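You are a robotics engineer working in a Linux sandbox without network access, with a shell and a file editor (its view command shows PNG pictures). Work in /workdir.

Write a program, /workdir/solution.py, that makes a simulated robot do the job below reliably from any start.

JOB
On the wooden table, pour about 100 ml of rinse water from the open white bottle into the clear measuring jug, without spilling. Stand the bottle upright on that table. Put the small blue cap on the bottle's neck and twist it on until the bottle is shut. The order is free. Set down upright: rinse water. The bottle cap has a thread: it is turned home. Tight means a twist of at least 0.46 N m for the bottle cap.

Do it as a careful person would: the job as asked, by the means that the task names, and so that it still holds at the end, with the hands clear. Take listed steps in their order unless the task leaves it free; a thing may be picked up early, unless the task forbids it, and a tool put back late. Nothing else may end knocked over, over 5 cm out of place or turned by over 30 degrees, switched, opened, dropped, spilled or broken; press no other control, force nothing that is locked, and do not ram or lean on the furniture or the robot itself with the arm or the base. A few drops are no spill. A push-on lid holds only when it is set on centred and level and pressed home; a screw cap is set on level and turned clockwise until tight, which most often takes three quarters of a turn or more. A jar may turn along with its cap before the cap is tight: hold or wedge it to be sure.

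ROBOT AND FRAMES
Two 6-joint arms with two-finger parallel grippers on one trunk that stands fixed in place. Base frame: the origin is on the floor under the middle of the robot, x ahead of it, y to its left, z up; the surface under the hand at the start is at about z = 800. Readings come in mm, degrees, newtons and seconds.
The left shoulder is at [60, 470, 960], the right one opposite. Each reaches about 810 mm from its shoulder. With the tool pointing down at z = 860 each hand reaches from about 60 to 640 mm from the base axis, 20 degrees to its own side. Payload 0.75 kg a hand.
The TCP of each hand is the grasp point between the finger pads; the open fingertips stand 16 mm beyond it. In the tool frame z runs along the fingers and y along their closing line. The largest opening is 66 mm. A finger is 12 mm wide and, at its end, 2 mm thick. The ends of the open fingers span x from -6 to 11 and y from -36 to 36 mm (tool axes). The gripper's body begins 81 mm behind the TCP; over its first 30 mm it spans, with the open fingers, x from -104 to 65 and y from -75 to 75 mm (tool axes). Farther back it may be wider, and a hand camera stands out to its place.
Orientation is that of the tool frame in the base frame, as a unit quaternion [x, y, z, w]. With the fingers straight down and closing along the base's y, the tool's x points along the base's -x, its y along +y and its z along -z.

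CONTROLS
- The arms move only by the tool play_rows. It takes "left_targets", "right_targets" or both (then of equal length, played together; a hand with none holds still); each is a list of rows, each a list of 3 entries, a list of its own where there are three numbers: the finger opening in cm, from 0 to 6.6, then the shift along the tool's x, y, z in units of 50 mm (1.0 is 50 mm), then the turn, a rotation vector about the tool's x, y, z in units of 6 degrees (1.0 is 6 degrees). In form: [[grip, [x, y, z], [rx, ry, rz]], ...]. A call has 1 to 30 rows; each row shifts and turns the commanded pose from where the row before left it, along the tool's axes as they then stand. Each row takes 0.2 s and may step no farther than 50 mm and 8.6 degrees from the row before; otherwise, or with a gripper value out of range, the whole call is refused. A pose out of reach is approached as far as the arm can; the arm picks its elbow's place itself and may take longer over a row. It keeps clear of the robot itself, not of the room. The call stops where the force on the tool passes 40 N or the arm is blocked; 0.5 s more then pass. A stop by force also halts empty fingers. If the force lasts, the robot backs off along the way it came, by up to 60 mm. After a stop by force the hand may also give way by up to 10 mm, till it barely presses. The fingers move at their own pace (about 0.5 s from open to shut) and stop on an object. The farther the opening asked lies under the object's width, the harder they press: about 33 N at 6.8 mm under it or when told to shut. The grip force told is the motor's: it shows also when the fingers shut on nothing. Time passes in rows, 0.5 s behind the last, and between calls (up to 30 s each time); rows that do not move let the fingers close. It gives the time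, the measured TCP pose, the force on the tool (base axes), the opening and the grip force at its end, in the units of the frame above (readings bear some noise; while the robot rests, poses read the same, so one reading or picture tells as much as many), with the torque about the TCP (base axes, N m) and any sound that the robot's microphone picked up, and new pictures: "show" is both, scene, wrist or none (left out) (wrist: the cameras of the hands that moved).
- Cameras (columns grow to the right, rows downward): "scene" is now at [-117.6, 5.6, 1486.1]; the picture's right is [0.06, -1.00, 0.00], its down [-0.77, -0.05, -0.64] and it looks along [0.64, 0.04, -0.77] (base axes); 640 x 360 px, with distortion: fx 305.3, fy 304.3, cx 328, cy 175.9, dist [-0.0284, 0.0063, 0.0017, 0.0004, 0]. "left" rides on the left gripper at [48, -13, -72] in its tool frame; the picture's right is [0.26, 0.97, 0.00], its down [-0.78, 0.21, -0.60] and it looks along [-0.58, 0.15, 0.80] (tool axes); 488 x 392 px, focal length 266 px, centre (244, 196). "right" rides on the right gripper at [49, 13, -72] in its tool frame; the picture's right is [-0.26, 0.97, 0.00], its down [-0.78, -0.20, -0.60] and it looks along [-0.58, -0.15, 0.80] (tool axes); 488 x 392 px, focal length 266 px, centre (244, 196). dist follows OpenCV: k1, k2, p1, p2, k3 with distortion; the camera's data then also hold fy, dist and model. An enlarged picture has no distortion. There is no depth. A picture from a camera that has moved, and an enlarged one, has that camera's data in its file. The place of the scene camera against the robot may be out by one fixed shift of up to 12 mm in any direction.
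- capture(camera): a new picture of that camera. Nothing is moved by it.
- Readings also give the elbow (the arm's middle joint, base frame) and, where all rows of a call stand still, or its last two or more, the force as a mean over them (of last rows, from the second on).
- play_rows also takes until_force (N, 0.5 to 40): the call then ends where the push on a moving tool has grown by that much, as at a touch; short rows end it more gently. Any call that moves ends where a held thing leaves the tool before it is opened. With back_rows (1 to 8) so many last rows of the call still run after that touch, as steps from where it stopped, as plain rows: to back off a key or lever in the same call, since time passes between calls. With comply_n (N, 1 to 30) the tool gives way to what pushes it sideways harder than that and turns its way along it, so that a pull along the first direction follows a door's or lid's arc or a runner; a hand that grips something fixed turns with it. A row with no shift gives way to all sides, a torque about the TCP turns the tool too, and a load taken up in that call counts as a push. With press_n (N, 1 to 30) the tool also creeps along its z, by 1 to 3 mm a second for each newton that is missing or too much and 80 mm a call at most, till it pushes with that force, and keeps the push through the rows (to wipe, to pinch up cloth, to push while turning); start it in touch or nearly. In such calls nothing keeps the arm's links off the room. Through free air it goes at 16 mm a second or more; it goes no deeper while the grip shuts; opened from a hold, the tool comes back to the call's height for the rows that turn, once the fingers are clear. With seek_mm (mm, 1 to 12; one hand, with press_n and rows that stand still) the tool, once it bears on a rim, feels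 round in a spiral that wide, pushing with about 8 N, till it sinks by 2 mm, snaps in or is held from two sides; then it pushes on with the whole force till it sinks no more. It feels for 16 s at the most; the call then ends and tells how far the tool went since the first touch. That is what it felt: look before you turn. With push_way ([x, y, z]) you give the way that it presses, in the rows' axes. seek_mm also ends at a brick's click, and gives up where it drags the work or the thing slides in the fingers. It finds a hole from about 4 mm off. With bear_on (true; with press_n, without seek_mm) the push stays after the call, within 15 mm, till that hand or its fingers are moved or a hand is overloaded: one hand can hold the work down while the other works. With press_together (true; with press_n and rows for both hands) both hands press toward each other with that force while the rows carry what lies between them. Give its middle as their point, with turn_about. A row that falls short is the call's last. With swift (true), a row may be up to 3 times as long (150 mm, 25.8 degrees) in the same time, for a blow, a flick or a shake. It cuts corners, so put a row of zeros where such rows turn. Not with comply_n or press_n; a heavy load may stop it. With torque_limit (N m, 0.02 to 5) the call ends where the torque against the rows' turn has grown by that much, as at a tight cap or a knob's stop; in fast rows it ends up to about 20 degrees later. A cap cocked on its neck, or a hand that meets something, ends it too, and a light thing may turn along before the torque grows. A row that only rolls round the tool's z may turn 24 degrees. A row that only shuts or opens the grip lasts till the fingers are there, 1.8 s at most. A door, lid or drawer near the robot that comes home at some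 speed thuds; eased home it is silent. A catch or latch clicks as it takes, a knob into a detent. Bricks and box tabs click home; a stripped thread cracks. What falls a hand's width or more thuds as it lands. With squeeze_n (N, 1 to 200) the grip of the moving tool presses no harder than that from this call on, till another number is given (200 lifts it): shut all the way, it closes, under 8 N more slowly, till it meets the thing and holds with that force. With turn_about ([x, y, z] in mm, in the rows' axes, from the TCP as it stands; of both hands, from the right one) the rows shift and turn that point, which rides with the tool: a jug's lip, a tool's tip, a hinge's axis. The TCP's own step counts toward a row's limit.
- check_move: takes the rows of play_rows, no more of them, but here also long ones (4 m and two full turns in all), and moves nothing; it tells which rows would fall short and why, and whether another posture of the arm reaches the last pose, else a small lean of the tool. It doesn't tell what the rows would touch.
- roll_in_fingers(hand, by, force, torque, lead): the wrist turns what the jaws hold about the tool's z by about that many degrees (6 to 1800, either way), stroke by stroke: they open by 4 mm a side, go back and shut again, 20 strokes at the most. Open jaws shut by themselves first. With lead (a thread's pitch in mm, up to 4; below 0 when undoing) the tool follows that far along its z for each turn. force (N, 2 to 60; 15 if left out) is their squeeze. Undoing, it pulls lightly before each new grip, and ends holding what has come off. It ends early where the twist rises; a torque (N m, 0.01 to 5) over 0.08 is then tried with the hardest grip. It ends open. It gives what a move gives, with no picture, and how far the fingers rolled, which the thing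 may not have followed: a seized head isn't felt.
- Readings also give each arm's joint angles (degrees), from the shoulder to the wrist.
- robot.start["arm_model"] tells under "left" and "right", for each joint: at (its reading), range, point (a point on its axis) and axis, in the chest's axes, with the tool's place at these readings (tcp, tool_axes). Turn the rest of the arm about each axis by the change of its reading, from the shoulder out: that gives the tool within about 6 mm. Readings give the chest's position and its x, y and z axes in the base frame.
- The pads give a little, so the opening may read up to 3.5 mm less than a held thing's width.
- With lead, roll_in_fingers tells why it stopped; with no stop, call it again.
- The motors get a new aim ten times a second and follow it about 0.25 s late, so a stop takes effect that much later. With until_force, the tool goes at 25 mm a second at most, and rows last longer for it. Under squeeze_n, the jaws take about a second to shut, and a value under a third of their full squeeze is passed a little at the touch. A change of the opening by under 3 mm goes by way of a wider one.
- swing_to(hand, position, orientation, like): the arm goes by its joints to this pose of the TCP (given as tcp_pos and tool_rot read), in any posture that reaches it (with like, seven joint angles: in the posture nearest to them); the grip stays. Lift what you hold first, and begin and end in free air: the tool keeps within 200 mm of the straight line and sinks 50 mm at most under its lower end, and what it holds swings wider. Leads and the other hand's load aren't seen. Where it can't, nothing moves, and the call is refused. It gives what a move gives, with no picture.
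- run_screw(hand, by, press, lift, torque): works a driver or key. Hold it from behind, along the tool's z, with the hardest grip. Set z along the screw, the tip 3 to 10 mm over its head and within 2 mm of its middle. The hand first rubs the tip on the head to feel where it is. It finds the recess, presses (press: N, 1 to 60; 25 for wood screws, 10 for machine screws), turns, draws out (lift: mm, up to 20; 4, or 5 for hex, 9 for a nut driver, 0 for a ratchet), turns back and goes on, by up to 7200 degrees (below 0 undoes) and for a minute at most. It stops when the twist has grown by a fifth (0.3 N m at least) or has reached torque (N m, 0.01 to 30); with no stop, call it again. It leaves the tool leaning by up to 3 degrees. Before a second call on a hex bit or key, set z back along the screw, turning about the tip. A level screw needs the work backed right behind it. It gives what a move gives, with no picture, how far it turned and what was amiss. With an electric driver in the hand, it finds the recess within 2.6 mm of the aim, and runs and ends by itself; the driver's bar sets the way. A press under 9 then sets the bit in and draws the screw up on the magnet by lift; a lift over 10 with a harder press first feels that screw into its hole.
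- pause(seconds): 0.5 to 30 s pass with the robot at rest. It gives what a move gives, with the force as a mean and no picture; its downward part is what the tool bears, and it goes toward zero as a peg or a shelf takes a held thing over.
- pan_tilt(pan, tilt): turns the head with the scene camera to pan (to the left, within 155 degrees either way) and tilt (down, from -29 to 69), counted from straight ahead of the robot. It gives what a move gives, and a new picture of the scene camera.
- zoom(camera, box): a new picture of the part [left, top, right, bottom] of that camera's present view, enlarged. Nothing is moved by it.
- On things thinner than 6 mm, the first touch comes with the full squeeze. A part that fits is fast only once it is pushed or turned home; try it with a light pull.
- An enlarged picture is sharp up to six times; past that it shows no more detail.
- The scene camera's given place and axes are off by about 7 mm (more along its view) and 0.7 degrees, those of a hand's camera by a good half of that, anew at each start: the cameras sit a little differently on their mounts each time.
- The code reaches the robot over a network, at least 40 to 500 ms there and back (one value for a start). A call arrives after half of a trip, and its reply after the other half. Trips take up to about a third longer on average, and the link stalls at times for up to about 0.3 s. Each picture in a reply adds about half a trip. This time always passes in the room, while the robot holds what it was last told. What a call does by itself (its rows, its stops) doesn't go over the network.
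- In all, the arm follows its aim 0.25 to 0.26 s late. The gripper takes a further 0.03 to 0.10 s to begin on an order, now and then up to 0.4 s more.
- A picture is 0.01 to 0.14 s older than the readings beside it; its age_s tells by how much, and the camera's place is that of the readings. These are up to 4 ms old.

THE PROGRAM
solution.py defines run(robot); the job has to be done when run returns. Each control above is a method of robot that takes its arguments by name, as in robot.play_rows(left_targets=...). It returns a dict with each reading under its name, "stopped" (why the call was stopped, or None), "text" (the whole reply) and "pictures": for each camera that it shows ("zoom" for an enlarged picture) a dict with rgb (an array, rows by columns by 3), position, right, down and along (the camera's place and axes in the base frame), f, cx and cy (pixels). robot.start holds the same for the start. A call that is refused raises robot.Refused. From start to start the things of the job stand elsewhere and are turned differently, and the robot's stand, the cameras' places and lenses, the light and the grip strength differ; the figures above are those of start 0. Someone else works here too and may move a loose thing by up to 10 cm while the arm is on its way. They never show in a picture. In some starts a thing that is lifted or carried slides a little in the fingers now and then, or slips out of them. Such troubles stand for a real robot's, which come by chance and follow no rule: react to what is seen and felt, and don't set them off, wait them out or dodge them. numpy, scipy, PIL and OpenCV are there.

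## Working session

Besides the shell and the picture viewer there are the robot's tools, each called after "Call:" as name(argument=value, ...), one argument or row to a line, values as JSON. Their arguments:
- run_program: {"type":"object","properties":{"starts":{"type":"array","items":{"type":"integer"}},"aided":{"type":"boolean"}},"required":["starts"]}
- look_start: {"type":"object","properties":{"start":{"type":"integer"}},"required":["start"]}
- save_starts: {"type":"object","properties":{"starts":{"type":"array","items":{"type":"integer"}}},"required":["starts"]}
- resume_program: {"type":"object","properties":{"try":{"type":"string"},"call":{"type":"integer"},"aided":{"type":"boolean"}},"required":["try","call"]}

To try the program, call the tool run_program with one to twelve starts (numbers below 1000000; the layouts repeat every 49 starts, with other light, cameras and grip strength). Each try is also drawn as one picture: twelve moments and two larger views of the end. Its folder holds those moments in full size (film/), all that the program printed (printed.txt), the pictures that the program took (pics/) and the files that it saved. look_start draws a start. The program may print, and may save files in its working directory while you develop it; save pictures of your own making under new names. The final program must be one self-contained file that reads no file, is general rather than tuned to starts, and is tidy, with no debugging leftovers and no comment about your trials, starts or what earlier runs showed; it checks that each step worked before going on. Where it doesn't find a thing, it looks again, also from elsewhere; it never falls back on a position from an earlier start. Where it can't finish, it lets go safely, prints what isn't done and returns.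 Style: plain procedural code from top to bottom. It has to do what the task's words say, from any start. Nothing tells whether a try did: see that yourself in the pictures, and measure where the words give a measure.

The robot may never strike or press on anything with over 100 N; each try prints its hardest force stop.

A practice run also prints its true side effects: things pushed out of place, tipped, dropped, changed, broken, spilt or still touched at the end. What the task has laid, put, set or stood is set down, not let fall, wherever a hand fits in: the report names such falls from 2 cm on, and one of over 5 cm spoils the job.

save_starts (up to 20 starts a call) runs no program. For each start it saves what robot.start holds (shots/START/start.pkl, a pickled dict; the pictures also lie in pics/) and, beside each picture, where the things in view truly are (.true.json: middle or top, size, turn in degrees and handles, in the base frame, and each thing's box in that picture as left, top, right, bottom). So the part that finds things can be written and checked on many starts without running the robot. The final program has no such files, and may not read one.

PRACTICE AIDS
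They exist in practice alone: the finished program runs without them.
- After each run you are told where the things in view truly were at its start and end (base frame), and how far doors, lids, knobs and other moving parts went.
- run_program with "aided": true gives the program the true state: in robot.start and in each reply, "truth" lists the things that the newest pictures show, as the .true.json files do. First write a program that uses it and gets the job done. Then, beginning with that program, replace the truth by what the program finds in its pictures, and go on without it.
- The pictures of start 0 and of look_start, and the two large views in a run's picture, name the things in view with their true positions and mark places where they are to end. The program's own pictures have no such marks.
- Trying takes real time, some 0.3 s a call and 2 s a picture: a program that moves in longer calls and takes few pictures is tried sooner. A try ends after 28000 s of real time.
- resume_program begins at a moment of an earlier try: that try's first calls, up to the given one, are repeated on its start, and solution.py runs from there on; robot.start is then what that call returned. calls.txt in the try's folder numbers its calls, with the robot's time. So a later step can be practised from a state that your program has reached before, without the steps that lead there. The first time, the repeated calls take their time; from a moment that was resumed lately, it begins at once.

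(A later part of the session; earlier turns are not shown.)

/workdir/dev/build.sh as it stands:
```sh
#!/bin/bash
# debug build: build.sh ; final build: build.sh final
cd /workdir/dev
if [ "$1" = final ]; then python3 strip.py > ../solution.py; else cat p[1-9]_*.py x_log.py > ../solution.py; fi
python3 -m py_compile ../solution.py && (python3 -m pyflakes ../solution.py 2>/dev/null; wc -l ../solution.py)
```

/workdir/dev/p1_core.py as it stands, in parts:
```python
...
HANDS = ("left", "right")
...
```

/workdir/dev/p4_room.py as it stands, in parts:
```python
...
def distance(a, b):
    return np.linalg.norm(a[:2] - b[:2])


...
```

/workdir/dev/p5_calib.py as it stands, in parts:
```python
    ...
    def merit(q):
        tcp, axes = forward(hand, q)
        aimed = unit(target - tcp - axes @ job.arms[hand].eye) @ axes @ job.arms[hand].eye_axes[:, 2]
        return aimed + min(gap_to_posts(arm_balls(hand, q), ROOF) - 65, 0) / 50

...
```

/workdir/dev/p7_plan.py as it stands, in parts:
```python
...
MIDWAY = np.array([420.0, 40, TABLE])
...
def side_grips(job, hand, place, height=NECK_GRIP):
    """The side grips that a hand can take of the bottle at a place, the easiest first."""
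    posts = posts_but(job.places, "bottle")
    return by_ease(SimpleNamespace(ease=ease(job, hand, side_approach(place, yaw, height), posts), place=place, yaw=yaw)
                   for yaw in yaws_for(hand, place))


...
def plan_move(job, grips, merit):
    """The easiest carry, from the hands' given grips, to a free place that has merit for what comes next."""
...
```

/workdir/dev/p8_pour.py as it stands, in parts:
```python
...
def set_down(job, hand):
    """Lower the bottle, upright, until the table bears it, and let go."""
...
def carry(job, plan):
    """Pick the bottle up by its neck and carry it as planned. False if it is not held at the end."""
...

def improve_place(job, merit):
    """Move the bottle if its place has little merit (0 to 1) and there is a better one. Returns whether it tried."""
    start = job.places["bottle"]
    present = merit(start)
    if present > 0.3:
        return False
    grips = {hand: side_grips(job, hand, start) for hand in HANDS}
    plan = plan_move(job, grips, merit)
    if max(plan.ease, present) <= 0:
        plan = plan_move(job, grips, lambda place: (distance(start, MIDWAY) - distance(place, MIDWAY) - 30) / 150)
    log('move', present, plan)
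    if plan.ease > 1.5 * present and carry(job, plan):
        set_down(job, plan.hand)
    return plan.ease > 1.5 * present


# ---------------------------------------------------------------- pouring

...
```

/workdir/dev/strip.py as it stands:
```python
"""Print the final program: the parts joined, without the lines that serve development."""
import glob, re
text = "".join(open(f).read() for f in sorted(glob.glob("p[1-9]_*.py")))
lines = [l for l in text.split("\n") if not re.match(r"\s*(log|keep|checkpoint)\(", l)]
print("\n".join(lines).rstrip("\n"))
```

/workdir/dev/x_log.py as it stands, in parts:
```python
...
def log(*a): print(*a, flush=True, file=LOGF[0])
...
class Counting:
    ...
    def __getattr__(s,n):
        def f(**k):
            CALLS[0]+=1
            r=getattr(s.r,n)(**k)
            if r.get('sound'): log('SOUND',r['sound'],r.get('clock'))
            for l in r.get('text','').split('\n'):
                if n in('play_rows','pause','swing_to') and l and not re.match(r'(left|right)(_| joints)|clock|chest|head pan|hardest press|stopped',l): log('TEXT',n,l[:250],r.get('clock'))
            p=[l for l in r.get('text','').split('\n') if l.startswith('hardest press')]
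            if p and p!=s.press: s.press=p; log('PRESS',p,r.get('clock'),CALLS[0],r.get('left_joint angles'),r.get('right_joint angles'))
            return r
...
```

```bash
cd /workdir/dev; python3 - <<'E'
import re
s=open('p8_pour.py').read()
old=s[s.index('def improve_place'):s.index('# ---------------------------------------------------------------- pouring')]
new='''def improve_place(job, merit):
    """Move the bottle if its place has little merit (0 to 1) and there is a better one. Returns whether it tried."""
    start = job.places["bottle"]
    present = merit(start)
    if present > 0.3:
        return False
    grips = {hand: side_grips(job, hand, start) for hand in HANDS}
    plan = plan_move(job, grips, lambda place: merit(place) if distance(place, start) > 25 else 0.0)
    if max(plan.ease, present) <= 0:
        plan = plan_move(job, grips, lambda place: (distance(start, MIDWAY) - distance(place, MIDWAY) - 30) / 150)
    log('move', present, plan)
    if plan.ease > 1.5 * present and carry(job, plan):
        set_down(job, plan.hand)
    return plan.ease > 1.5 * present


'''
open('p8_pour.py','w').write(s.replace(old,new))
E
(python3 mock.py 0 $(seq 0 24) > /tmp/ma.txt 2>&1 &) ; python3 mock.py 0 $(seq 25 48) > /tmp/mb.txt 2>&1; sleep 20; cat /tmp/ma.txt /tmp/mb.txt
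```

```text
0 Done: about 99 ml are poured, the bottle stands upright and  | t 206 calls 110 cpu 6 gap 19 jug grips 1 1 []
1 Done: about 99 ml are poured, the bottle stands upright and  | t 207 calls 110 cpu 3 gap 21 jug grips 1 1 []
2 Done: about 100 ml are poured, the bottle stands upright and | t 201 calls 109 cpu 2 gap 19 jug grips 1 1 []
3 Done: about 100 ml are poured, the bottle stands upright and | t 205 calls 111 cpu 3 gap 19 jug grips 1 1 []
4 Done: about 99 ml are poured, the bottle stands upright and  | t 199 calls 108 cpu 3 gap 20 jug grips 1 1 []
5 Done: about 100 ml are poured, the bottle stands upright and | t 194 calls 108 cpu 2 gap 20 jug grips 1 1 []
6 Done: about 100 ml are poured, the bottle stands upright and | t 211 calls 112 cpu 3 gap 19 jug grips 1 1 []
7 Done: about 99 ml are poured, the bottle stands upright and  | t 271 calls 140 cpu 5 gap 15 jug grips 3 1 []
8 Done: about 100 ml are poured, the bottle stands upright and | t 211 calls 112 cpu 3 gap 19 jug grips 1 1 []
9 Done: about 100 ml are poured, the bottle stands upright and | t 206 calls 110 cpu 2 gap 19 jug grips 1 1 []
10 Done: about 100 ml are poured, the bottle stands upright and | t 202 calls 110 cpu 3 gap 19 jug grips 1 1 []
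11 Done: about 100 ml are poured, the bottle stands upright and | t 213 calls 113 cpu 3 gap 19 jug grips 1 1 []
12 Done: about 100 ml are poured, the bottle stands upright and | t 240 calls 125 cpu 10 gap 19 jug grips 2 1 []
13 Done: about 100 ml are poured, the bottle stands upright and | t 200 calls 109 cpu 3 gap 19 jug grips 1 1 []
14 Done: about 99 ml are poured, the bottle stands upright and  | t 208 calls 111 cpu 4 gap 20 jug grips 1 1 []
15 Done: about 99 ml are poured, the bottle stands upright and  | t 198 calls 109 cpu 2 gap 20 jug grips 1 1 []
16 Done: about 99 ml are poured, the bottle stands upright and  | t 208 calls 111 cpu 4 gap 20 jug grips 1 1 []
17 Done: about 100 ml are poured, the bottle stands upright and | t 203 calls 110 cpu 2 gap 19 jug grips 1 1 []
18 Done: about 100 ml are poured, the bottle stands upright and | t 268 calls 140 cpu 3 gap 15 jug grips 2 2 []
19 Done: about 100 ml are poured, the bottle stands upright and | t 210 calls 112 cpu 3 gap 19 jug grips 1 1 []
20 Done: about 100 ml are poured, the bottle stands upright and | t 262 calls 139 cpu 3 gap 15 jug grips 2 2 []
21 Done: about 100 ml are poured, the bottle stands upright and | t 246 calls 128 cpu 4 gap 19 jug grips 2 1 []
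22 Done: about 99 ml are poured, the bottle stands upright and  | t 203 calls 110 cpu 2 gap 20 jug grips 1 1 []
23 Done: about 99 ml are poured, the bottle stands upright and  | t 237 calls 124 cpu 4 gap 20 jug grips 2 1 []
24 Done: about 100 ml are poured, the bottle stands upright and | t 253 calls 131 cpu 5 gap 19 jug grips 2 1 []
25 Done: about 99 ml are poured, the bottle stands upright and  | t 200 calls 110 cpu 2 gap 20 jug grips 1 1 []
26 Done: about 100 ml are poured, the bottle stands upright and | t 202 calls 109 cpu 2 gap 19 jug grips 1 1 []
27 Done: about 99 ml are poured, the bottle stands upright and  | t 199 calls 108 cpu 4 gap 20 jug grips 1 1 []
28 Done: about 99 ml are poured, the bottle stands upright and  | t 245 calls 127 cpu 7 gap 20 jug grips 2 1 []
29 Done: about 100 ml are poured, the bottle stands upright and | t 269 calls 141 cpu 6 gap 15 jug grips 2 2 []
30 Done: about 99 ml are poured, the bottle stands upright and  | t 272 calls 141 cpu 10 gap 15 jug grips 3 1 []
31 Done: about 99 ml are poured, the bottle stands upright and  | t 203 calls 109 cpu 5 gap 20 jug grips 1 1 []
32 Done: about 99 ml are poured, the bottle stands upright and  | t 239 calls 124 cpu 7 gap 20 jug grips 2 1 []
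33 Done: about 99 ml are poured, the bottle stands upright and  | t 201 calls 109 cpu 3 gap 20 jug grips 1 1 []
34 Done: about 99 ml are poured, the bottle stands upright and  | t 200 calls 109 cpu 3 gap 20 jug grips 1 1 []
35 Done: about 100 ml are poured, the bottle stands upright and | t 203 calls 111 cpu 3 gap 19 jug grips 1 1 []
36 Done: about 99 ml are poured, the bottle stands upright and  | t 203 calls 108 cpu 3 gap 21 jug grips 1 1 []
37 Done: about 100 ml are poured, the bottle stands upright and | t 213 calls 113 cpu 3 gap 19 jug grips 1 1 []
38 Done: about 100 ml are poured, the bottle stands upright and | t 203 calls 110 cpu 4 gap 19 jug grips 1 1 []
39 Done: about 100 ml are poured, the bottle stands upright and | t 201 calls 110 cpu 5 gap 19 jug grips 1 1 []
40 Done: about 100 ml are poured, the bottle stands upright and | t 207 calls 111 cpu 3 gap 19 jug grips 1 1 []
41 Done: about 99 ml are poured, the bottle stands upright and  | t 206 calls 110 cpu 4 gap 21 jug grips 1 1 []
42 Done: about 99 ml are poured, the bottle stands upright and  | t 244 calls 126 cpu 6 gap 20 jug grips 2 1 []
43 Done: about 99 ml are poured, the bottle stands upright and  | t 199 calls 109 cpu 3 gap 20 jug grips 1 1 []
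44 Done: about 100 ml are poured, the bottle stands upright and | t 203 calls 110 cpu 2 gap 19 jug grips 1 1 []
45 Done: about 100 ml are poured, the bottle stands upright and | t 255 calls 132 cpu 3 gap 19 jug grips 2 1 []
46 Done: about 99 ml are poured, the bottle stands upright and  | t 204 calls 111 cpu 2 gap 20 jug grips 1 1 []
47 Done: about 100 ml are poured, the bottle stands upright and | t 269 calls 140 cpu 12 gap 12 jug grips 3 1 []
48 Done: about 99 ml are poured, the bottle stands upright and  | t 301 calls 155 cpu 8 gap 15 jug grips 3 2 []
```

```bash
cd /workdir/dev; for n in $(seq 0 48); do echo -n "$n: "; grep -E "^cap plan" /tmp/mock$n.txt | sed -E 's/cap plan namespace\(ease=([0-9.]{1,4}).*/\1/' | tr '\n' ' '; done; echo; for n in 18 20 29 48; do grep -E "^(fetch|move|cap plan|stand)" /tmp/mock$n.txt | cut -c1-330; echo; done
```

```text
0: 1 1: 1 2: 1 3: 1 4: 1 5: 0.76 6: 1 7: 0.77 8: 1 9: 1 10: 1 11: 1 12: 1 13: 1 14: 1 15: 0.68 16: 1 17: 1 18: 0.77 19: 1 20: 0.77 21: 1 22: 0.77 23: 1 24: 1 25: 1 26: 1 27: 1 28: 1 29: 0.77 30: 0.77 31: 1 32: 1 33: 1 34: 0.99 35: 1 36: 1 37: 1 38: 1 39: 1 40: 1 41: 1 42: 1 43: 1 44: 0.80 45: 1 46: 0.68 47: 1 48: 0.77 
fetch (namespace(ease=0.9183508658922103, hand='left', yaw=-29.623748751173814, lean=15), array([545., 240., 845.]))
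stand namespace(ease=0.0)
move 0.0 namespace(ease=0.7734549072858806, hand='left', grip=namespace(ease=1.0, place=array([509.99761616,   5.68904497, 800.        ]), yaw=-75.89688202552779), end=namespace(ease=0.7792275076042232, place=array([425., 160., 800.]), yaw=-80.34174589032439))
cap plan namespace(ease=0.7792275076042179, hold=namespace(ease=0.5194850050694786, place=array([425., 160., 800.]), yaw=79.91349544599977), grip=namespace(ease=0.5135542808676414, hand='left', yaw=124.62843824690404, lean=0)) 163.49999999999937

fetch (namespace(ease=0.9547821316990085, hand='left', yaw=-29.623748751173814, lean=15), array([545., 240., 845.]))
stand namespace(ease=0.0)
move 0.0 namespace(ease=0.7788214070997999, hand='left', grip=namespace(ease=1.0, place=array([429.08756795,  19.79396863, 800.        ]), yaw=-100.65444057868712), end=namespace(ease=0.7792275076042232, place=array([425., 160., 800.]), yaw=-100.34174589032439))
cap plan namespace(ease=0.7792274754019828, hold=namespace(ease=0.5194849836013219, place=array([425.00000135, 160.00000159, 800.        ]), yaw=39.91349541675156), grip=namespace(ease=0.9604442372464337, hand='left', yaw=124.62843824690405, lean=0)) 154.69999999999982

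fetch (namespace(ease=0.9547821316990085, hand='left', yaw=-29.623748751173814, lean=15), array([545., 240., 845.]))
stand namespace(ease=0.0)
move 0.0 namespace(ease=0.7761762094994028, hand='left', grip=namespace(ease=1.0, place=array([443.77368799, -33.61495454, 800.        ]), yaw=-92.69122514384962), end=namespace(ease=0.7792275076042232, place=array([425., 160., 800.]), yaw=-90.34174589032439))
cap plan namespace(ease=0.7792275076042201, hold=namespace(ease=0.51948500506948, place=array([425., 160., 800.]), yaw=39.913495445999786), grip=namespace(ease=0.9604442372464295, hand='left', yaw=124.62843824690404, lean=0)) 162.09999999999945

fetch (namespace(ease=0.9547821316990085, hand='left', yaw=-29.623748751173814, lean=15), array([545., 240., 845.]))
move 0.24372843326165652 namespace(ease=0.7050183699019117, hand='left', grip=namespace(ease=0.8822464174850598, place=array([584.,  28., 800.]), yaw=-70.1480147069147), end=namespace(ease=0.9978345819545995, place=array([425.,  40., 800.]), yaw=-69.67416371113077))
stand namespace(ease=0.0)
move 0.0 namespace(ease=0.5476684670609504, hand='left', grip=namespace(ease=0.8913528328815072, place=array([ 435.64786805, -102.24199124,  800.        ]), yaw=-86.71713016004756), end=namespace(ease=0.7792275076042232, place=array([425., 160., 800.]), yaw=-90.34174589032439))
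cap plan namespace(ease=0.7792275076042205, hold=namespace(ease=0.5194850050694804, place=array([425., 160., 800.]), yaw=39.913495445999786), grip=namespace(ease=0.9604442372464301, hand='left', yaw=124.62843824690404, lean=0)) 194.39999999999804
```

```bash
cd /workdir/dev; (python3 mock.py 1 $(seq 0 48) > /tmp/ma.txt 2>&1 &) ; python3 mock.py 3 $(seq 0 48) > /tmp/mb.txt 2>&1; sleep 30; grep -c Done /tmp/ma.txt /tmp/mb.txt;  grep -v Done /tmp/ma.txt /tmp/mb.txt; sort -t'|' -k2 /tmp/ma.txt | awk '{for(i=1;i<=NF;i++) if($i=="gap" && $(i+1)<10) print}'
```

```text
/tmp/ma.txt:47
/tmp/mb.txt:49
/tmp/ma.txt:28 Not done: the water is not poured and the bottle is not shut | t 100 calls 44 cpu 1 gap 65 jug grips 2 0 ['moved jug [ 790. -292.  800.]']
/tmp/ma.txt:34 Not done: the water is not poured and the bottle is not shut | t 33 calls 18 cpu 0 gap 90 jug grips 1 0 ['moved jug [783. 141. 800.]']
16 Done: about 99 ml are poured, the bottle stands upright and  | t 257 calls 132 cpu 3 gap -17 jug grips 2 1 ['moved jug [ 553. -314.  800.]']
19 Done: about 100 ml are poured, the bottle stands upright and | t 257 calls 133 cpu 3 gap 6 jug grips 2 1 ['moved jug [ 403. -241.  800.]']
1 Done: about 100 ml are poured, the bottle stands upright and | t 265 calls 135 cpu 4 gap -40 jug grips 2 1 ['moved jug [ 599. -213.  800.]']
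18 Done: about 100 ml are poured, the bottle stands upright and | t 272 calls 142 cpu 3 gap -27 bottle grips 2 2 ['moved bottle [495. 120. 988.]']
```

```bash
cd /workdir/dev; python3 - <<'E'
s=open('x_log.py').read()
s=s.replace("            CALLS[0]+=1\n","            CALLS[0]+=1\n            if CALLS[0]>1500: raise RuntimeError('call limit of the debug build')\n")
open('x_log.py','w').write(s)
E
./build.sh; cat brief.sh; for r in ../runs/062_*; do tail -1 $r/printed.txt; done
```

```text
1953 ../solution.py
#!/bin/bash
for f in "$@"; do echo; echo == $f; grep -v -e '^  twist' -e '^SHOT' -e "^    way" -e "^    at" -e travel -e settled -e confirm -e sight -e 'down ' -e '  neck' -e 'cap in hand' -e 'PRESS' -h /workdir/runs/$f/log.txt /workdir/runs/$f/printed.txt -s | sed -e 's/namespace//g; s/array//g; s/\([0-9]\.[0-9][0-9]\)[0-9]*/\1/g; s/  */ /g; s/watching=([^)]*)//' | cut -c1-230 | awk '/in hand/{ if ($0 ~ /slide/) {match($0,/slide [-0-9.]+/); s=substr($0,RSTART+6,RLENGTH-6); match($0,/opening [-0-9.]+/); o=substr($0,RSTART+8,RLENGTH-8); printf " [%s|%s]", s,o; next}} /carried/{printf " c%s%s", $2, ($3=="True"?"":"d"); next} /halfway/{printf " HALF"; next} /level/{printf " L=%s", $(NF-2); next} /swung/{printf " SW"; next} {printf "\n%s", $0}' ; done
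cpu 54 wall 993 calls 313
cpu 44 wall 829 calls 245
cpu 53 wall 968 calls 310
cpu 194 wall 2982 calls 1420
cpu 44 wall 819 calls 230
cpu 39 wall 740 calls 236
cpu 48 wall 969 calls 299
cpu 47 wall 899 calls 285
cpu 64 wall 1004 calls 292
cpu 49 wall 917 calls 324
cpu 62 wall 957 calls 273
cpu 75 wall 1086 calls 400
```

```bash
cd /workdir/dev; sed -i 's/CALLS\[0\]>1500/CALLS[0]>1100/' x_log.py; ./build.sh; mkdir -p old/c13; cp p[1-9]_*.py old/c13/
```

```text
1953 ../solution.py
```

Call:
run_program(
  starts=[100,101,102,103,104,105,106,116,118,127,128,146],
)

```text
start 100: the program ran to its end; ended at 572 s after 317 calls; force stops 0; side effects: none; picture: runs/067_start100/film.png
truly, at the start (base frame, mm): rinse water bottle middle [347.0, 49.0, 894.0], turned 135.0 degrees; measuring jug middle [423.0, -133.0, 872.0], turned 52.0 degrees; ring stand top [950.0, 150.0, 800.0], turned -90.0 degrees; bottle cap middle [520.0, 280.0, 808.0], turned -90.0 degrees
truly, at the end (base frame, mm): rinse water bottle middle [374.0, 122.0, 894.0], turned 131.0 degrees; measuring jug middle [423.0, -133.0, 872.0], turned 52.0 degrees; ring stand top [950.0, 150.0, 800.0], turned -90.0 degrees; bottle cap middle [374.0, 122.0, 984.0], turned -9.0 degrees
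Done: about 107 ml are poured, the bottle stands upright and its cap is tight.
cpu 27 wall 1748 calls 317

start 101: the program ran to its end; ended at 404 s after 242 calls; force stops 0; side effects: none; picture: runs/067_start101/film.png
truly, at the start (base frame, mm): rinse water bottle middle [418.0, -10.0, 894.0], turned 25.0 degrees; measuring jug middle [433.0, -254.0, 872.0], turned 154.0 degrees; ring stand top [900.0, 50.0, 800.0], turned -90.0 degrees; bottle cap middle [470.0, 180.0, 808.0], turned -90.0 degrees
truly, at the end (base frame, mm): rinse water bottle middle [327.0, 80.0, 894.0], turned 48.0 degrees; measuring jug middle [433.0, -254.0, 872.0], turned 154.0 degrees; ring stand top [900.0, 50.0, 800.0], turned -90.0 degrees; bottle cap middle [327.0, 80.0, 984.0], turned -4.0 degrees
Done: about 102 ml are poured, the bottle stands upright and its cap is tight.
cpu 24 wall 1257 calls 242

start 102: the program ran to its end; ended at 685 s after 387 calls; force stops 0; side effects: none; picture: runs/067_start102/film.png
truly, at the start (base frame, mm): rinse water bottle middle [457.0, -31.0, 894.0], turned -143.0 degrees; measuring jug middle [626.0, -122.0, 872.0], turned -66.0 degrees; ring stand top [850.0, 50.0, 800.0], turned -90.0 degrees; bottle cap middle [420.0, 180.0, 808.0], turned -90.0 degrees
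truly, at the end (base frame, mm): rinse water bottle middle [349.0, 81.0, 894.0], turned -149.0 degrees; measuring jug middle [626.0, -122.0, 872.0], turned -66.0 degrees; ring stand top [850.0, 50.0, 800.0], turned -90.0 degrees; bottle cap middle [349.0, 81.0, 984.0], turned 108.0 degrees
Done: about 101 ml are poured, the bottle stands upright and its cap is tight.
cpu 33 wall 1990 calls 387

start 103: the program ran to its end; ended at 402 s after 279 calls; force stops 0; side effects: none; picture: runs/067_start103/film.png
truly, at the start (base frame, mm): rinse water bottle middle [285.0, 194.0, 894.0], turned -157.0 degrees; measuring jug middle [344.0, -47.0, 872.0], turned 59.0 degrees; ring stand top [900.0, 100.0, 800.0], turned -90.0 degrees; bottle cap middle [470.0, 230.0, 808.0], turned -90.0 degrees
truly, at the end (base frame, mm): rinse water bottle middle [326.0, 152.0, 894.0], turned -173.0 degrees; measuring jug middle [344.0, -47.0, 872.0], turned 59.0 degrees; ring stand top [900.0, 100.0, 800.0], turned -90.0 degrees; bottle cap middle [326.0, 152.0, 984.0], turned -8.0 degrees
Done: about 108 ml are poured, the bottle stands upright and its cap is tight.
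cpu 25 wall 1413 calls 279

start 104: the program ran to its end; ended at 674 s after 417 calls; force stops 0; side effects: none; picture: runs/067_start104/film.png
truly, at the start (base frame, mm): rinse water bottle middle [614.0, -35.0, 894.0], turned 1.0 degrees; measuring jug middle [531.0, -244.0, 872.0], turned -158.0 degrees; ring stand top [950.0, 50.0, 800.0], turned -90.0 degrees
truly, at the end (base frame, mm): rinse water bottle middle [373.0, 123.0, 894.0], turned 33.0 degrees; measuring jug middle [531.0, -244.0, 872.0], turned -158.0 degrees; ring stand top [950.0, 50.0, 800.0], turned -90.0 degrees; bottle cap middle [373.0, 123.0, 984.0], turned -9.0 degrees
Done: about 107 ml are poured, the bottle stands upright and its cap is tight.
cpu 30 wall 1896 calls 417

start 105: the program ran to its end; ended at 538 s after 349 calls; force stops 0; side effects: none; picture: runs/067_start105/film.png
truly, at the start (base frame, mm): rinse water bottle middle [581.0, 84.0, 894.0], turned -117.0 degrees; measuring jug middle [610.0, -127.0, 872.0], turned -81.0 degrees; ring stand top [1000.0, 100.0, 800.0], turned -90.0 degrees; bottle cap middle [570.0, 230.0, 808.0], turned -90.0 degrees
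truly, at the end (base frame, mm): rinse water bottle middle [419.0, 163.0, 894.0], turned -128.0 degrees; measuring jug middle [610.0, -127.0, 872.0], turned -81.0 degrees; ring stand top [1000.0, 100.0, 800.0], turned -90.0 degrees; bottle cap middle [419.0, 163.0, 984.0], turned 2.0 degrees
Done: about 97 ml are poured, the bottle stands upright and its cap is tight.
cpu 29 wall 1597 calls 349

start 106: the program ran to its end; ended at 513 s after 258 calls; force stops 0; side effects: none; picture: runs/067_start106/film.png
truly, at the start (base frame, mm): rinse water bottle middle [481.0, -25.0, 894.0], turned -162.0 degrees; measuring jug middle [511.0, -248.0, 872.0], turned -121.0 degrees; ring stand top [950.0, 50.0, 800.0], turned -90.0 degrees; bottle cap middle [520.0, 180.0, 808.0], turned -90.0 degrees
truly, at the end (base frame, mm): rinse water bottle middle [381.0, 128.0, 894.0], turned -116.0 degrees; measuring jug middle [511.0, -248.0, 872.0], turned -121.0 degrees; ring stand top [950.0, 50.0, 800.0], turned -90.0 degrees; bottle cap middle [381.0, 128.0, 984.0], turned 7.0 degrees
Done: about 99 ml are poured, the bottle stands upright and its cap is tight.
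cpu 26 wall 1532 calls 258

start 116: the program ran to its end; ended at 590 s after 350 calls; force stops 0; side effects: none; picture: runs/067_start116/film.png
truly, at the start (base frame, mm): rinse water bottle middle [562.0, 71.0, 894.0], turned -119.0 degrees; measuring jug middle [568.0, -130.0, 872.0], turned 107.0 degrees; ring stand top [1000.0, 50.0, 800.0], turned -90.0 degrees
truly, at the end (base frame, mm): rinse water bottle middle [424.0, 166.0, 894.0], turned -98.0 degrees; measuring jug middle [568.0, -130.0, 872.0], turned 107.0 degrees; ring stand top [1000.0, 50.0, 800.0], turned -90.0 degrees; bottle cap middle [424.0, 166.0, 984.0], turned 11.0 degrees
Done: about 100 ml are poured, the bottle stands upright and its cap is tight.
cpu 25 wall 1728 calls 350

start 118: the program ran to its end; ended at 712 s after 501 calls; force stops 0; side effects: none; picture: runs/067_start118/film.png
truly, at the start (base frame, mm): rinse water bottle middle [517.0, 59.0, 894.0], turned -129.0 degrees; measuring jug middle [500.0, -133.0, 872.0], turned -111.0 degrees; ring stand top [1000.0, 50.0, 800.0], turned -90.0 degrees
truly, at the end (base frame, mm): rinse water bottle middle [422.0, 164.0, 894.0], turned -100.0 degrees; measuring jug middle [500.0, -133.0, 872.0], turned -111.0 degrees; ring stand top [1000.0, 50.0, 800.0], turned -90.0 degrees; bottle cap middle [422.0, 164.0, 984.0], turned 53.0 degrees
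Done: about 100 ml are poured, the bottle stands upright and its cap is tight.
cpu 35 wall 1914 calls 501

start 127: the program ran to its end; ended at 511 s after 323 calls; force stops 0; side effects: none; picture: runs/067_start127/film.png
truly, at the start (base frame, mm): rinse water bottle middle [466.0, -21.0, 894.0], turned 149.0 degrees; measuring jug middle [512.0, -192.0, 872.0], turned -62.0 degrees; ring stand top [1000.0, 50.0, 800.0], turned -90.0 degrees
truly, at the end (base frame, mm): rinse water bottle middle [422.0, 166.0, 894.0], turned 163.0 degrees; measuring jug middle [512.0, -192.0, 872.0], turned -62.0 degrees; ring stand top [1000.0, 50.0, 800.0], turned -90.0 degrees; bottle cap middle [422.0, 166.0, 984.0], turned 45.0 degrees
Done: about 106 ml are poured, the bottle stands upright and its cap is tight.
cpu 24 wall 1733 calls 323

start 128: the program ran to its end; ended at 609 s after 384 calls; force stops 0; side effects: none; picture: runs/067_start128/film.png
truly, at the start (base frame, mm): rinse water bottle middle [581.0, 148.0, 894.0], turned -32.0 degrees; measuring jug middle [685.0, -135.0, 872.0], turned -124.0 degrees; ring stand top [1000.0, 100.0, 800.0], turned -90.0 degrees; bottle cap middle [570.0, 230.0, 808.0], turned -90.0 degrees
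truly, at the end (base frame, mm): rinse water bottle middle [425.0, 139.0, 894.0], turned -25.0 degrees; measuring jug middle [685.0, -135.0, 872.0], turned -124.0 degrees; ring stand top [1000.0, 100.0, 800.0], turned -90.0 degrees; bottle cap middle [425.0, 139.0, 984.0], turned 6.0 degrees
Done: about 107 ml are poured, the bottle stands upright and its cap is tight.
cpu 33 wall 1726 calls 384

start 146: the program ran to its end; ended at 622 s after 408 calls; force stops 0; side effects: none; picture: runs/067_start146/film.png
truly, at the start (base frame, mm): rinse water bottle middle [584.0, 28.0, 894.0], turned 10.0 degrees; measuring jug middle [582.0, -121.0, 872.0], turned 178.0 degrees; ring stand top [1000.0, 50.0, 800.0], turned -90.0 degrees
truly, at the end (base frame, mm): rinse water bottle middle [415.0, 167.0, 894.0], turned 13.0 degrees; measuring jug middle [582.0, -121.0, 872.0], turned 178.0 degrees; ring stand top [1000.0, 50.0, 800.0], turned -90.0 degrees; bottle cap middle [415.0, 167.0, 984.0], turned 1.0 degrees
Done: about 101 ml are poured, the bottle stands upright and its cap is tight.
cpu 31 wall 1647 calls 408
```

```bash
cd /workdir; dev/brief.sh 067_start100 067_start102 067_start104 067_start118 | cut -c1-260
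```

```text
== 067_start100

calibrated 0.18 [ 0.68 -0.78 0.63 3.05 -3.56 9.56] [-0.14 0.14 -0.24 -0.12 -2.43 0.05] [ 1.17 0.43 -0.54 -2.64 -3.04 6.75]
CHECKPOINT calibrated call 59 clock 145.9 cpu 14 wall 259
pour plan (ease=0.98, hand='right', grip=(ease=1.0, place=([357.27, 50.61, 800. ]), yaw=10.27), end=(place=([390.74, 13.24, 800. ]), yaw=11.92, sense=-1, watcher='left', , ease=0.98)) 145.9
gripped right 29.8 27.8 176.5 [2.0|29.8] c0 [2.2|29.8] c0 [2.1|29.8] c1 [2.1|29.8] [2.0|29.8] SW SW [2.6|30.0]
 tilted 81.5 81.65 [ -8.1 32.7 240.2] 30.0 30.0 210.8 L=60.1 L=60.0 [2.6|30.0]
 tilted 83.92 83.69 [ -9.8 34.3 242.8] 30.0 30.0 226.8 L=93.7 L=93.2 [2.5|30.0]
 tilted 83.79 83.9 [ -9.6 33.9 245.4] 30.0 30.0 244.0 L=107.8 L=107.0
 draw back 1.0 0.95 SW SW
stand (ease=0.78, hand='right', grip=(ease=1.0, place=([390.74, 13.24, 800. ]), yaw=11.92), end=(ease=0.82, place=([382.78, 120. , 800. ]), yaw=41.31)) c0 [10.3|28.8]
CHECKPOINT poured call 146 clock 287.1 cpu 19 wall 1146
move 0.0 (ease=0.95, hand='left', grip=(ease=1.0, place=([394.88, 13.10, 800. ]), yaw=-113.75), end=(ease=0.96, place=([382.78, 120. , 800. ]), yaw=-117.31))
gripped left 29.7 27.9 316.2 [0.0|29.7] c0 [16.7|28.3]
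move 0.0 (ease=0.95, hand='left', grip=(ease=1.0, place=([395.02, 15.67, 800. ]), yaw=-113.59), end=(ease=0.96, place=([382.78, 120. , 800. ]), yaw=-117.31))
gripped left 30.4 27.9 358.4 [0.3|30.4] c0 [0.6|30.4] c0 [0.6|30.4] c1 [0.6|30.4] c2 [0.7|30.3]
cap plan (ease=0.96, hold=(ease=0.87, place=([382.62, 120.02, 800. ]), yaw=31.33), grip=(ease=1.0, hand='left', yaw=128.26, lean=0)) 393.2
holding right 48.8 7.3 3.8
holding right 48.2 5.8 4.5 430.7
upturned False
cap gripped 36.8 457.4
seated? (([-0.2, 0.6, -9.2]), ([0.4, 0.5])) 490.3
CHECKPOINT seated call 274 clock 490.3 cpu 26 wall 1588
twisted 0.79 267.0
final 0.68 [-0.8 -0.1 -0.9] [ 1.1 -4.6]
Done: about 107 ml are poured, the bottle stands upright and its cap is tight.
cpu 27 wall 1748 calls 317
== 067_start102

calibrated 0.17 [-0.2 -0.52 -0.66 3.42 -8.82 7.42] [-0.57 0.03 -0.08 1.17 2.04 2.2 ] [ 1.09 0.03 0.25 -2.56 -0.35 -6.64]
CHECKPOINT calibrated call 60 clock 148.6 cpu 14 wall 246
pour plan (ease=0.95, hand='right', grip=(ease=1.0, place=([454.38, -32.03, 800. ]), yaw=67.99), end=(place=([473.87, -36.38, 800. ]), yaw=62.96, sense=-1, watcher='left', , ease=0.96)) 148.6
gripped right 31.0 29.2 178.3 [-1.5|31.0] c0 [-1.0|31.0] c0 [-1.0|31.0] c1 [-1.1|31.0] [-1.0|30.9] SW SW [16.8|28.8]
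 draw back 1.0 1.0 SW SW [17.1|28.3]
pour plan (ease=0.83, hand='right', grip=(ease=0.75, place=([480.60, -38.59, 800. ]), yaw=65.72), end=(place=([473.98, -36.37, 800. ]), yaw=62.96, sense=-1, watcher='left', , ease=0.96)) 244.6
gripped right 30.4 28.9 266.5 [-0.3|30.4] c0 [0.3|30.4] c0 [0.4|30.4] c1 [0.3|30.4] [0.4|30.3] SW SW [1.2|30.2]
 tilted 81.5 80.74 [-31.6 17.7 237.8] 30.2 29.1 296.5 L=18.7 L=19.1 [7.8|29.1]
 draw back 1.0 1.0 SW SW [13.2|28.6]
pour plan (ease=0.91, hand='right', grip=(ease=0.91, place=([477.34, -38.40, 800. ]), yaw=65.96), end=(place=([475.00, -35.83, 800. ]), yaw=62.95, sense=-1, watcher='left', , ease=0.96)) 343.5
gripped right 30.2 28.9 362.5 [0.1|30.2] c0 [0.7|30.2] c0 [0.6|30.2] c1 [0.7|30.2] [0.7|30.2] SW SW [1.3|30.1]
 tilted 80.74 80.85 [-33.2 15.8 233.2] 30.1 30.1 396.9 L=40.9 L=41.0 [1.7|30.1]
 tilted 84.44 84.72 [-32.4 15.9 232.4] 30.1 30.1 412.9 L=101.7 L=101.1
 draw back 1.0 0.97 SW SW
stand (ease=0.65, hand='right', grip=(ease=1.0, place=([475.00, -35.83, 800. ]), yaw=62.95), end=(ease=0.67, place=([347.85, 80. , 800. ]), yaw=82.37)) c0 [11.7|28.4]
CHECKPOINT poured call 245 clock 453.0 cpu 26 wall 1583
move 0.0 (ease=0.67, hand='left', grip=(ease=1.0, place=([479.10, -32.41, 800. ]), yaw=-80.16), end=(ease=0.67, place=([347.85, 80. , 800. ]), yaw=-83.56))
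gripped left 29.9 28.8 493.0 [1.1|29.9] c0 [1.5|29.9] c0 [1.4|29.9] c1 [1.4|29.9] c2 [1.5|29.9]
cap plan (ease=0.63, hold=(ease=1.0, place=([346.79, 77.87, 800. ]), yaw=22.36), grip=(ease=0.53, hand='left', yaw=10.70, lean=0)) 534.4
holding right 50.7 7.0 1.3
holding right 49.5 8.7 2.0 562.4
upturned False
cap gripped 35.8 580.6
seated? (([ 0.1, -0.6, -7.9]), ([-0.9, -0.4])) 608.6
CHECKPOINT seated call 345 clock 608.6 cpu 33 wall 1863
twisted 0.81 262.0
final 0.69 [-1. -0. -0.8] [ 1. -4.7]
Done: about 101 ml are poured, the bottle stands upright and its cap is tight.
cpu 33 wall 1990 calls 387
== 067_start104

calibrated 0.18 [ 0.19 -0.97 -1.07 -2.04 -8.74 9.71] [-0.82 -0.21 0.24 1.23 1.29 -1.71] [ 2.1 0.54 -0.42 -4.82 -0.77 2.72]
CHECKPOINT calibrated call 61 clock 133.8 cpu 13 wall 232
pour plan (ease=0.68, hand='right', grip=(ease=0.70, place=([614.65, -31.66, 800. ]), yaw=8.31), end=(place=([557.94, -75.93, 800. ]), yaw=-4.24, sense=-1, watcher='left', , ease=0.98)) 133.8
gripped right 29.7 30.3 163.3 [2.0|29.7] c0d [2.3|29.7] c1 [14.5|29.7]
pour plan (ease=0.98, hand='right', grip=(ease=1.0, place=([569.00, -68.91, 800. ]), yaw=-1.76), end=(place=([557.94, -75.93, 800. ]), yaw=-4.24, sense=-1, watcher='left', , ease=0.98)) 198.4
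gripped right 29.8 31.3 220.6 [0.6|29.8] c0 [1.4|29.8] c0 [1.5|29.8] c1 [1.6|29.8] [1.7|29.8] SW SW [18.9|27.2]
 draw back 1.0 0.97 SW SW [19.3|27.3]
pour plan (ease=0.94, hand='right', grip=(ease=0.91, place=([556.39, -79.84, 800. ]), yaw=-1.83), end=(place=([557.89, -75.73, 800. ]), yaw=-4.22, sense=-1, watcher='left', , ease=0.98)) 289.7
gripped right 30.4 30.7 309.4 [-0.1|30.4] c0 [0.7|30.1]
DROPPED 314.4
STOPPED right stopped in row 1 (right hand): the held thing left the tool; the commanded pose is now the 315.3 [-0.8, -1.7, 0.2] [ 50.9 38.7 81.9 -106.4 61.7 -55.2]
pour plan (ease=0.88, hand='right', grip=(ease=0.82, place=([564.54, -81.03, 800. ]), yaw=-12.37), end=(place=([557.94, -75.93, 800. ]), yaw=-4.24, sense=-1, watcher='left', , ease=0.98)) 330.8
gripped right 30.5 31.2 349.4 [-0.3|30.5] c0 [-0.1|30.5]
STOPPED right stopped in row 6 (right hand): the held thing left the tool; the commanded pose is now the 354.9 [-0.6, -1.1, 0.1] [ 52.1 45.4 69.5 -96.6 70.1 -64.5]
DROPPED 354.9
pour plan (ease=0.89, hand='right', grip=(ease=0.84, place=([562.15, -82.37, 800. ]), yaw=-12.33), end=(place=([557.94, -75.93, 800. ]), yaw=-4.24, sense=-1, watcher='left', , ease=0.98)) 370.6
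gripped right 30.1 30.8 390.6 [0.3|30.1] c0 [0.4|30.1] c0 [0.5|30.1] c1 [0.5|30.1] [0.6|30.1] SW SW [1.4|30.0]
 tilted 81.5 81.6 [ 1.7 34.5 235.8] 30.0 30.0 423.6 L=22.5 L=21.9 [1.7|30.0]
 tilted 85.4 85.41 [ -0.2 33. 238.9] 30.0 30.0 438.4 L=81.6 L=81.0 [1.6|30.0]
 tilted 86.22 86.47 [ 4.2 32.5 243.2] 30.0 30.0 453.9 L=107.4 L=107.6
 draw back 1.0 0.99 SW SW
stand (ease=0.77, hand='right', grip=(ease=1.0, place=([557.94, -75.93, 800. ]), yaw=-4.24), end=(ease=0.84, place=([369.85, 120. , 800. ]), yaw=42.29)) c0 [1.5|30.0] c1 [1.6|30.2] c2 [6.1|28.9] c3 [6.0|28.9]
CHECKPOINT poured call 303 clock 505.3 cpu 26 wall 1556
cap plan (ease=1, hold=(ease=0.93, place=([371.78, 118.17, 800. ]), yaw=32.07), grip=(ease=0.89, hand='left', yaw=117.83, lean=0)) 516.5
holding right 53.4 6.2 3.0
holding right 52.0 9.0 4.2 546.5
upturned False
cap gripped 35.7 572.2
seated? (([-0.4, -0.7, -8.5]), ([-0.2, 0.8])) 596.5
CHECKPOINT seated call 372 clock 596.5 cpu 29 wall 1751
twisted 0.87 277.0
final 0.69 [-1. -0.1 -1.9] [ 2. -6.]
Done: about 107 ml are poured, the bottle stands upright and its cap is tight.
cpu 30 wall 1896 calls 417
== 067_start118

calibrated 0.22 [ 0.09 -0.35 0.13 1.85 -6.1 -2.52] [ 1.38 1.04 -1.48 -4.38 1.41 2.55] [ 1.02 0.12 -0.16 -2.62 -0.64 3.06]
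CHECKPOINT calibrated call 59 clock 123.4 cpu 13 wall 217
fetch ((ease=0.99, hand='left', yaw=-29.34, lean=15), ([544.00, 200. , 845. ]))
upturned False
cap gripped 36.7 145.7
pour plan (ease=0.55, hand='right', grip=(ease=0.43, place=([520.24, 60.12, 800. ]), yaw=9.03), end=(place=([430.67, 22.84, 800. ]), yaw=28.24, sense=-1, watcher='left', , ease=0.98)) 164.6
gripped right 29.7 32.6 183.0 [0.3|29.7] c0d [1.4|29.7] c1 [4.7|29.5] c1 [4.8|29.5] [4.7|29.6] [4.5|29.6]
pour plan (ease=0.97, hand='right', grip=(ease=1.0, place=([443.84, 31.61 , 800. ]), yaw=22.57), end=(place=([430.67, 22.84, 800. ]), yaw=28.24, sense=-1, watcher='left', , ease=0.98)) 224.2
gripped right 30.3 33.0 244.7 [-1.0|30.3] c0 [-0.2|30.3] c0 [-0.1|30.3] c1 [-0.2|30.3] [-0.1|30.3]
STOPPED right stopped in row 7 (right hand): the held thing left the tool; the commanded pose is now the 257.4 [-3.9, -9.2, 1.2] [ 61.7 28. 98.1 -129.6 50.2 -24.9]
DROPPED 257.4
pour plan (ease=0.97, hand='right', grip=(ease=1.0, place=([435.39 , 33.31, 800. ]), yaw=23.28), end=(place=([430.67, 22.84, 800. ]), yaw=28.24, sense=-1, watcher='left', , ease=0.98)) 280.0
gripped right 30.1 33.2 296.9 [-0.3|30.1] c0 [0.3|30.1] c0 [0.3|30.1] c1 [1.5|29.8] [1.6|29.8] SW SW [8.8|28.6]
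 draw back 1.0 -1.0 SW SW [9.1|28.6]
pour plan (ease=0.97, hand='right', grip=(ease=1.0, place=([439.33, 22.54, 800. ]), yaw=22.39), end=(place=([430.67, 22.84, 800. ]), yaw=28.24, sense=-1, watcher='left', , ease=0.98)) 351.4
gripped right 29.6 33.2 371.6 [1.7|29.6] c0 [19.9|28.3]
pour plan (ease=0.97, hand='right', grip=(ease=1.0, place=([439.76, 21.32, 800. ]), yaw=22.29), end=(place=([430.67, 22.84, 800. ]), yaw=28.24, sense=-1, watcher='left', , ease=0.98)) 392.8
gripped right 30.4 32.8 412.3 [-0.9|30.4] c0 [-0.1|30.4]
DROPPED 416.6
STOPPED right stopped in row 2 (right hand): the held thing left the tool; the commanded pose is now the 417.4 [-0.5, -0.1, -0.6] [ 63.9 33. 92.9 -121.1 55.2 -44.8]
pour plan (ease=0.97, hand='right', grip=(ease=1.0, place=([445.43, 21.46, 800. ]), yaw=21.89), end=(place=([430.67, 22.84, 800. ]), yaw=28.24, sense=-1, watcher='left', , ease=0.98)) 432.5
gripped right 30.1 32.8 449.9 [-0.7|30.1] c0 [-0.0|30.1] c0 [0.1|30.1] c1 [-0.0|30.1] [0.1|30.1] SW SW [1.3|30.0]
 tilted 81.5 81.56 [-18.7 31.8 242. ] 30.0 30.0 473.4 L=36.4 L=36.1 [1.4|30.0]
 tilted 85.36 85.61 [-21. 32.4 246.4] 30.0 30.0 486.3 L=100.2 L=100.3
 draw back 1.0 -1.0 SW SW
stand (ease=0.00, hand='right', grip=(ease=1.0, place=([430.67, 22.84, 800. ]), yaw=28.24), end=(ease=0.00, place=([424.00, 120. , 800. ]), yaw=38.32)) c0 [1.6|29.9] c1d [1.6|29.9]
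CHECKPOINT poured call 355 clock 522.6 cpu 27 wall 1517
move 0.0 (ease=0.79, hand='left', grip=(ease=1.0, place=([435.88, 120.74, 800. ]), yaw=-112.89), end=(ease=0.79, place=([424.00, 160. , 800. ]), yaw=-110.41))
gripped left 29.8 32.8 547.0 [1.0|29.8] c0 [1.0|29.8] c0 [0.9|29.8] c1 [0.9|29.8]
cap plan (ease=0.80, hold=(ease=0.53, place=([423.59, 159.20, 800. ]), yaw=39.97), grip=(ease=0.73, hand='left', yaw=70.73, lean=0)) 571.4
holding right 51.6 6.4 2.8
holding right 50.4 9.2 4.0 600.1
upturned False
cap gripped 36.5 618.6
seated? (([-1.4, 0.4, -7.3]), ([ 0. , -0.3])) 640.6
CHECKPOINT seated call 455 clock 640.6 cpu 34 wall 1777
twisted 0.92 282.0
final 0.66 [-0.6 -0.1 -1.5] [ 1.8 -5.5]
Done: about 100 ml are poured, the bottle stands upright and its cap is tight.
cpu 35 wall 1914 calls 501
```

View /workdir/runs/067_start118/film.png

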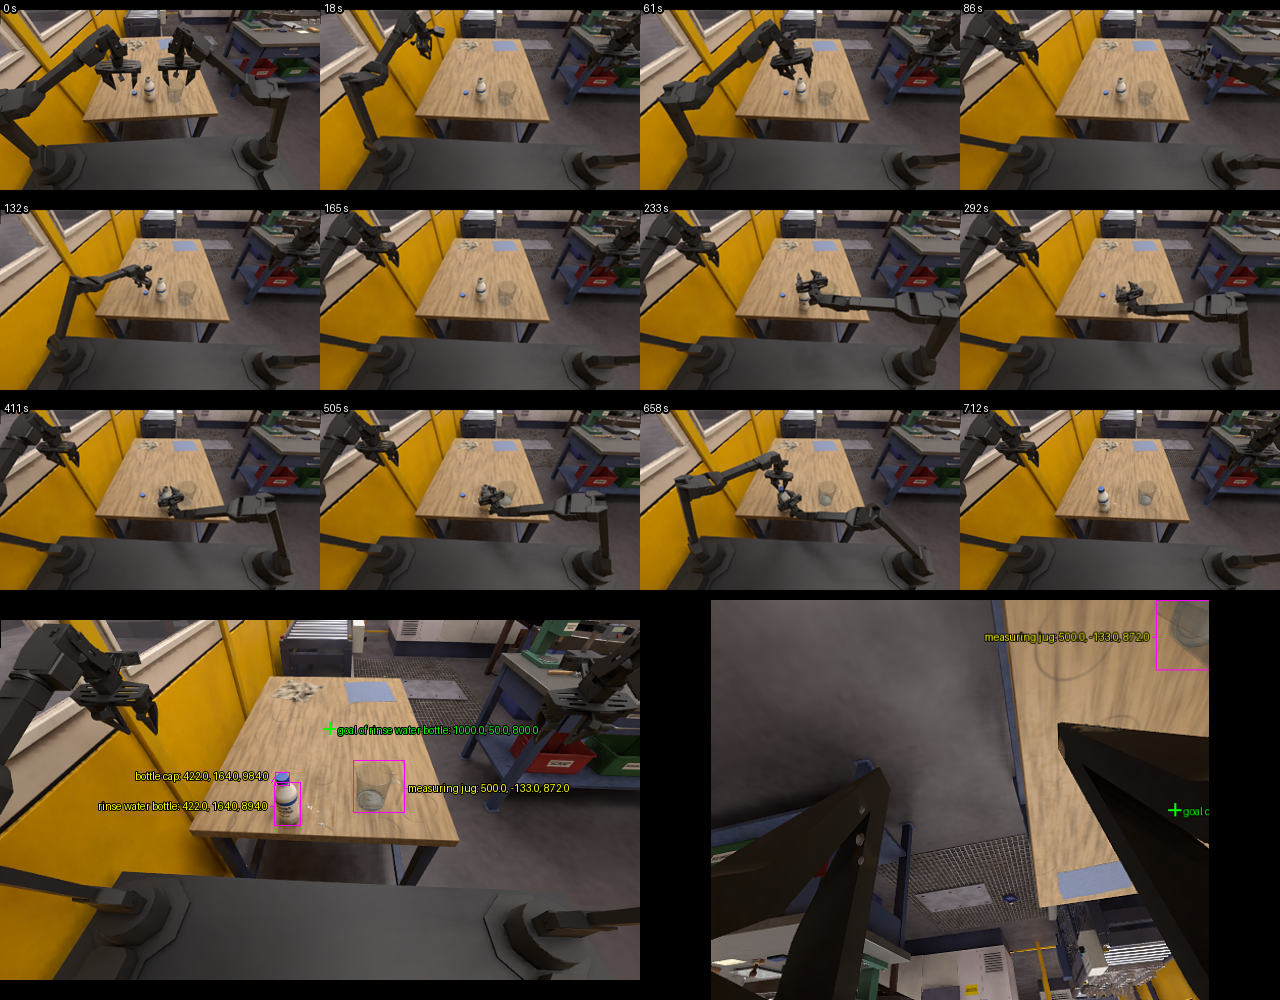

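```bash
cd /workdir; ls runs/067_start118 runs/067_start118/film; ls runs/067_start118/pics | tail -8; grep -n -B6 -A6 "257.4" runs/067_start118/log.txt | cut -c1-220 | head -50
```

```text
runs/067_start118:
calibrated.pkl
calls.txt
film
film.png
log.pkl
log.txt
pics
poured.pkl
printed.txt
seated.pkl
solution.py

runs/067_start118/film:
00_0s.png
01_18s.png
02_61s.png
03_86s.png
04_132s.png
05_165s.png
06_233s.png
07_292s.png
08_411s.png
09_505s.png
10_658s.png
11_712s.png
502_zoom.json
502_zoom.png
548_zoom.json
548_zoom.png
549_zoom.json
549_zoom.png
550_zoom.json
550_zoom.png
124-  in hand right 0.97 [ 0.3 -0.8 -0.   0.1 -0.3] slide -0.1 opening 30.3 248.8
125-  carried 1 True [-1.3  1.3  3.4]
126-  in hand right 1.0 [ 0.3 -0.7  0.   0.1 -0.2] slide -0.2 opening 30.3 250.1
127-  travel left [20. 25. 69. 54. 74. 97.] [10]
128-  in hand right 1.0 [ 0.3 -0.7 -0.   0.1 -0.3] slide -0.1 opening 30.3 255.3
129-  confirm jug scene 0.78 [ 506.3 -118.3  800. ]
130:STOPPED right stopped in row 7 (right hand): the held thing left the tool; the commanded pose is now the 257.4 [-3.9, -9.2, 1.2] [  61.7   28.    98.1 -129.6   50.2  -24.9]
131:DROPPED 257.4
132-  travel left [  0. -12.  80.   0. 100.   0.] [10]
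133-  travel right [  0. -12.  80.   0. 100.   0.] [10]
134-  confirm bottle scene 0.96 [435.4  33.3 800. ]
135-  confirm jug scene 0.94 [ 506.4 -118.1  800. ]
136-    way left -33 -1 0.24 clear 1 right weakest -0.02
137-    way left -23 -1 0.71 clear 1 right weakest 0.07
```

```bash
cd /workdir; python3 - <<'E'
import cv2,numpy as np
ims=[cv2.imread(f'runs/067_start118/film/{n}.png') for n in ('05_165s','07_292s','11_712s')]
print(ims[0].shape)
out=[cv2.resize(i[120:240,240:430],None,fx=5,fy=5,interpolation=cv2.INTER_CUBIC) for i in ims]
cv2.imwrite('dev/m.png',np.vstack([out[0],out[2]]))
E
```

```text
(400, 640, 3)
```

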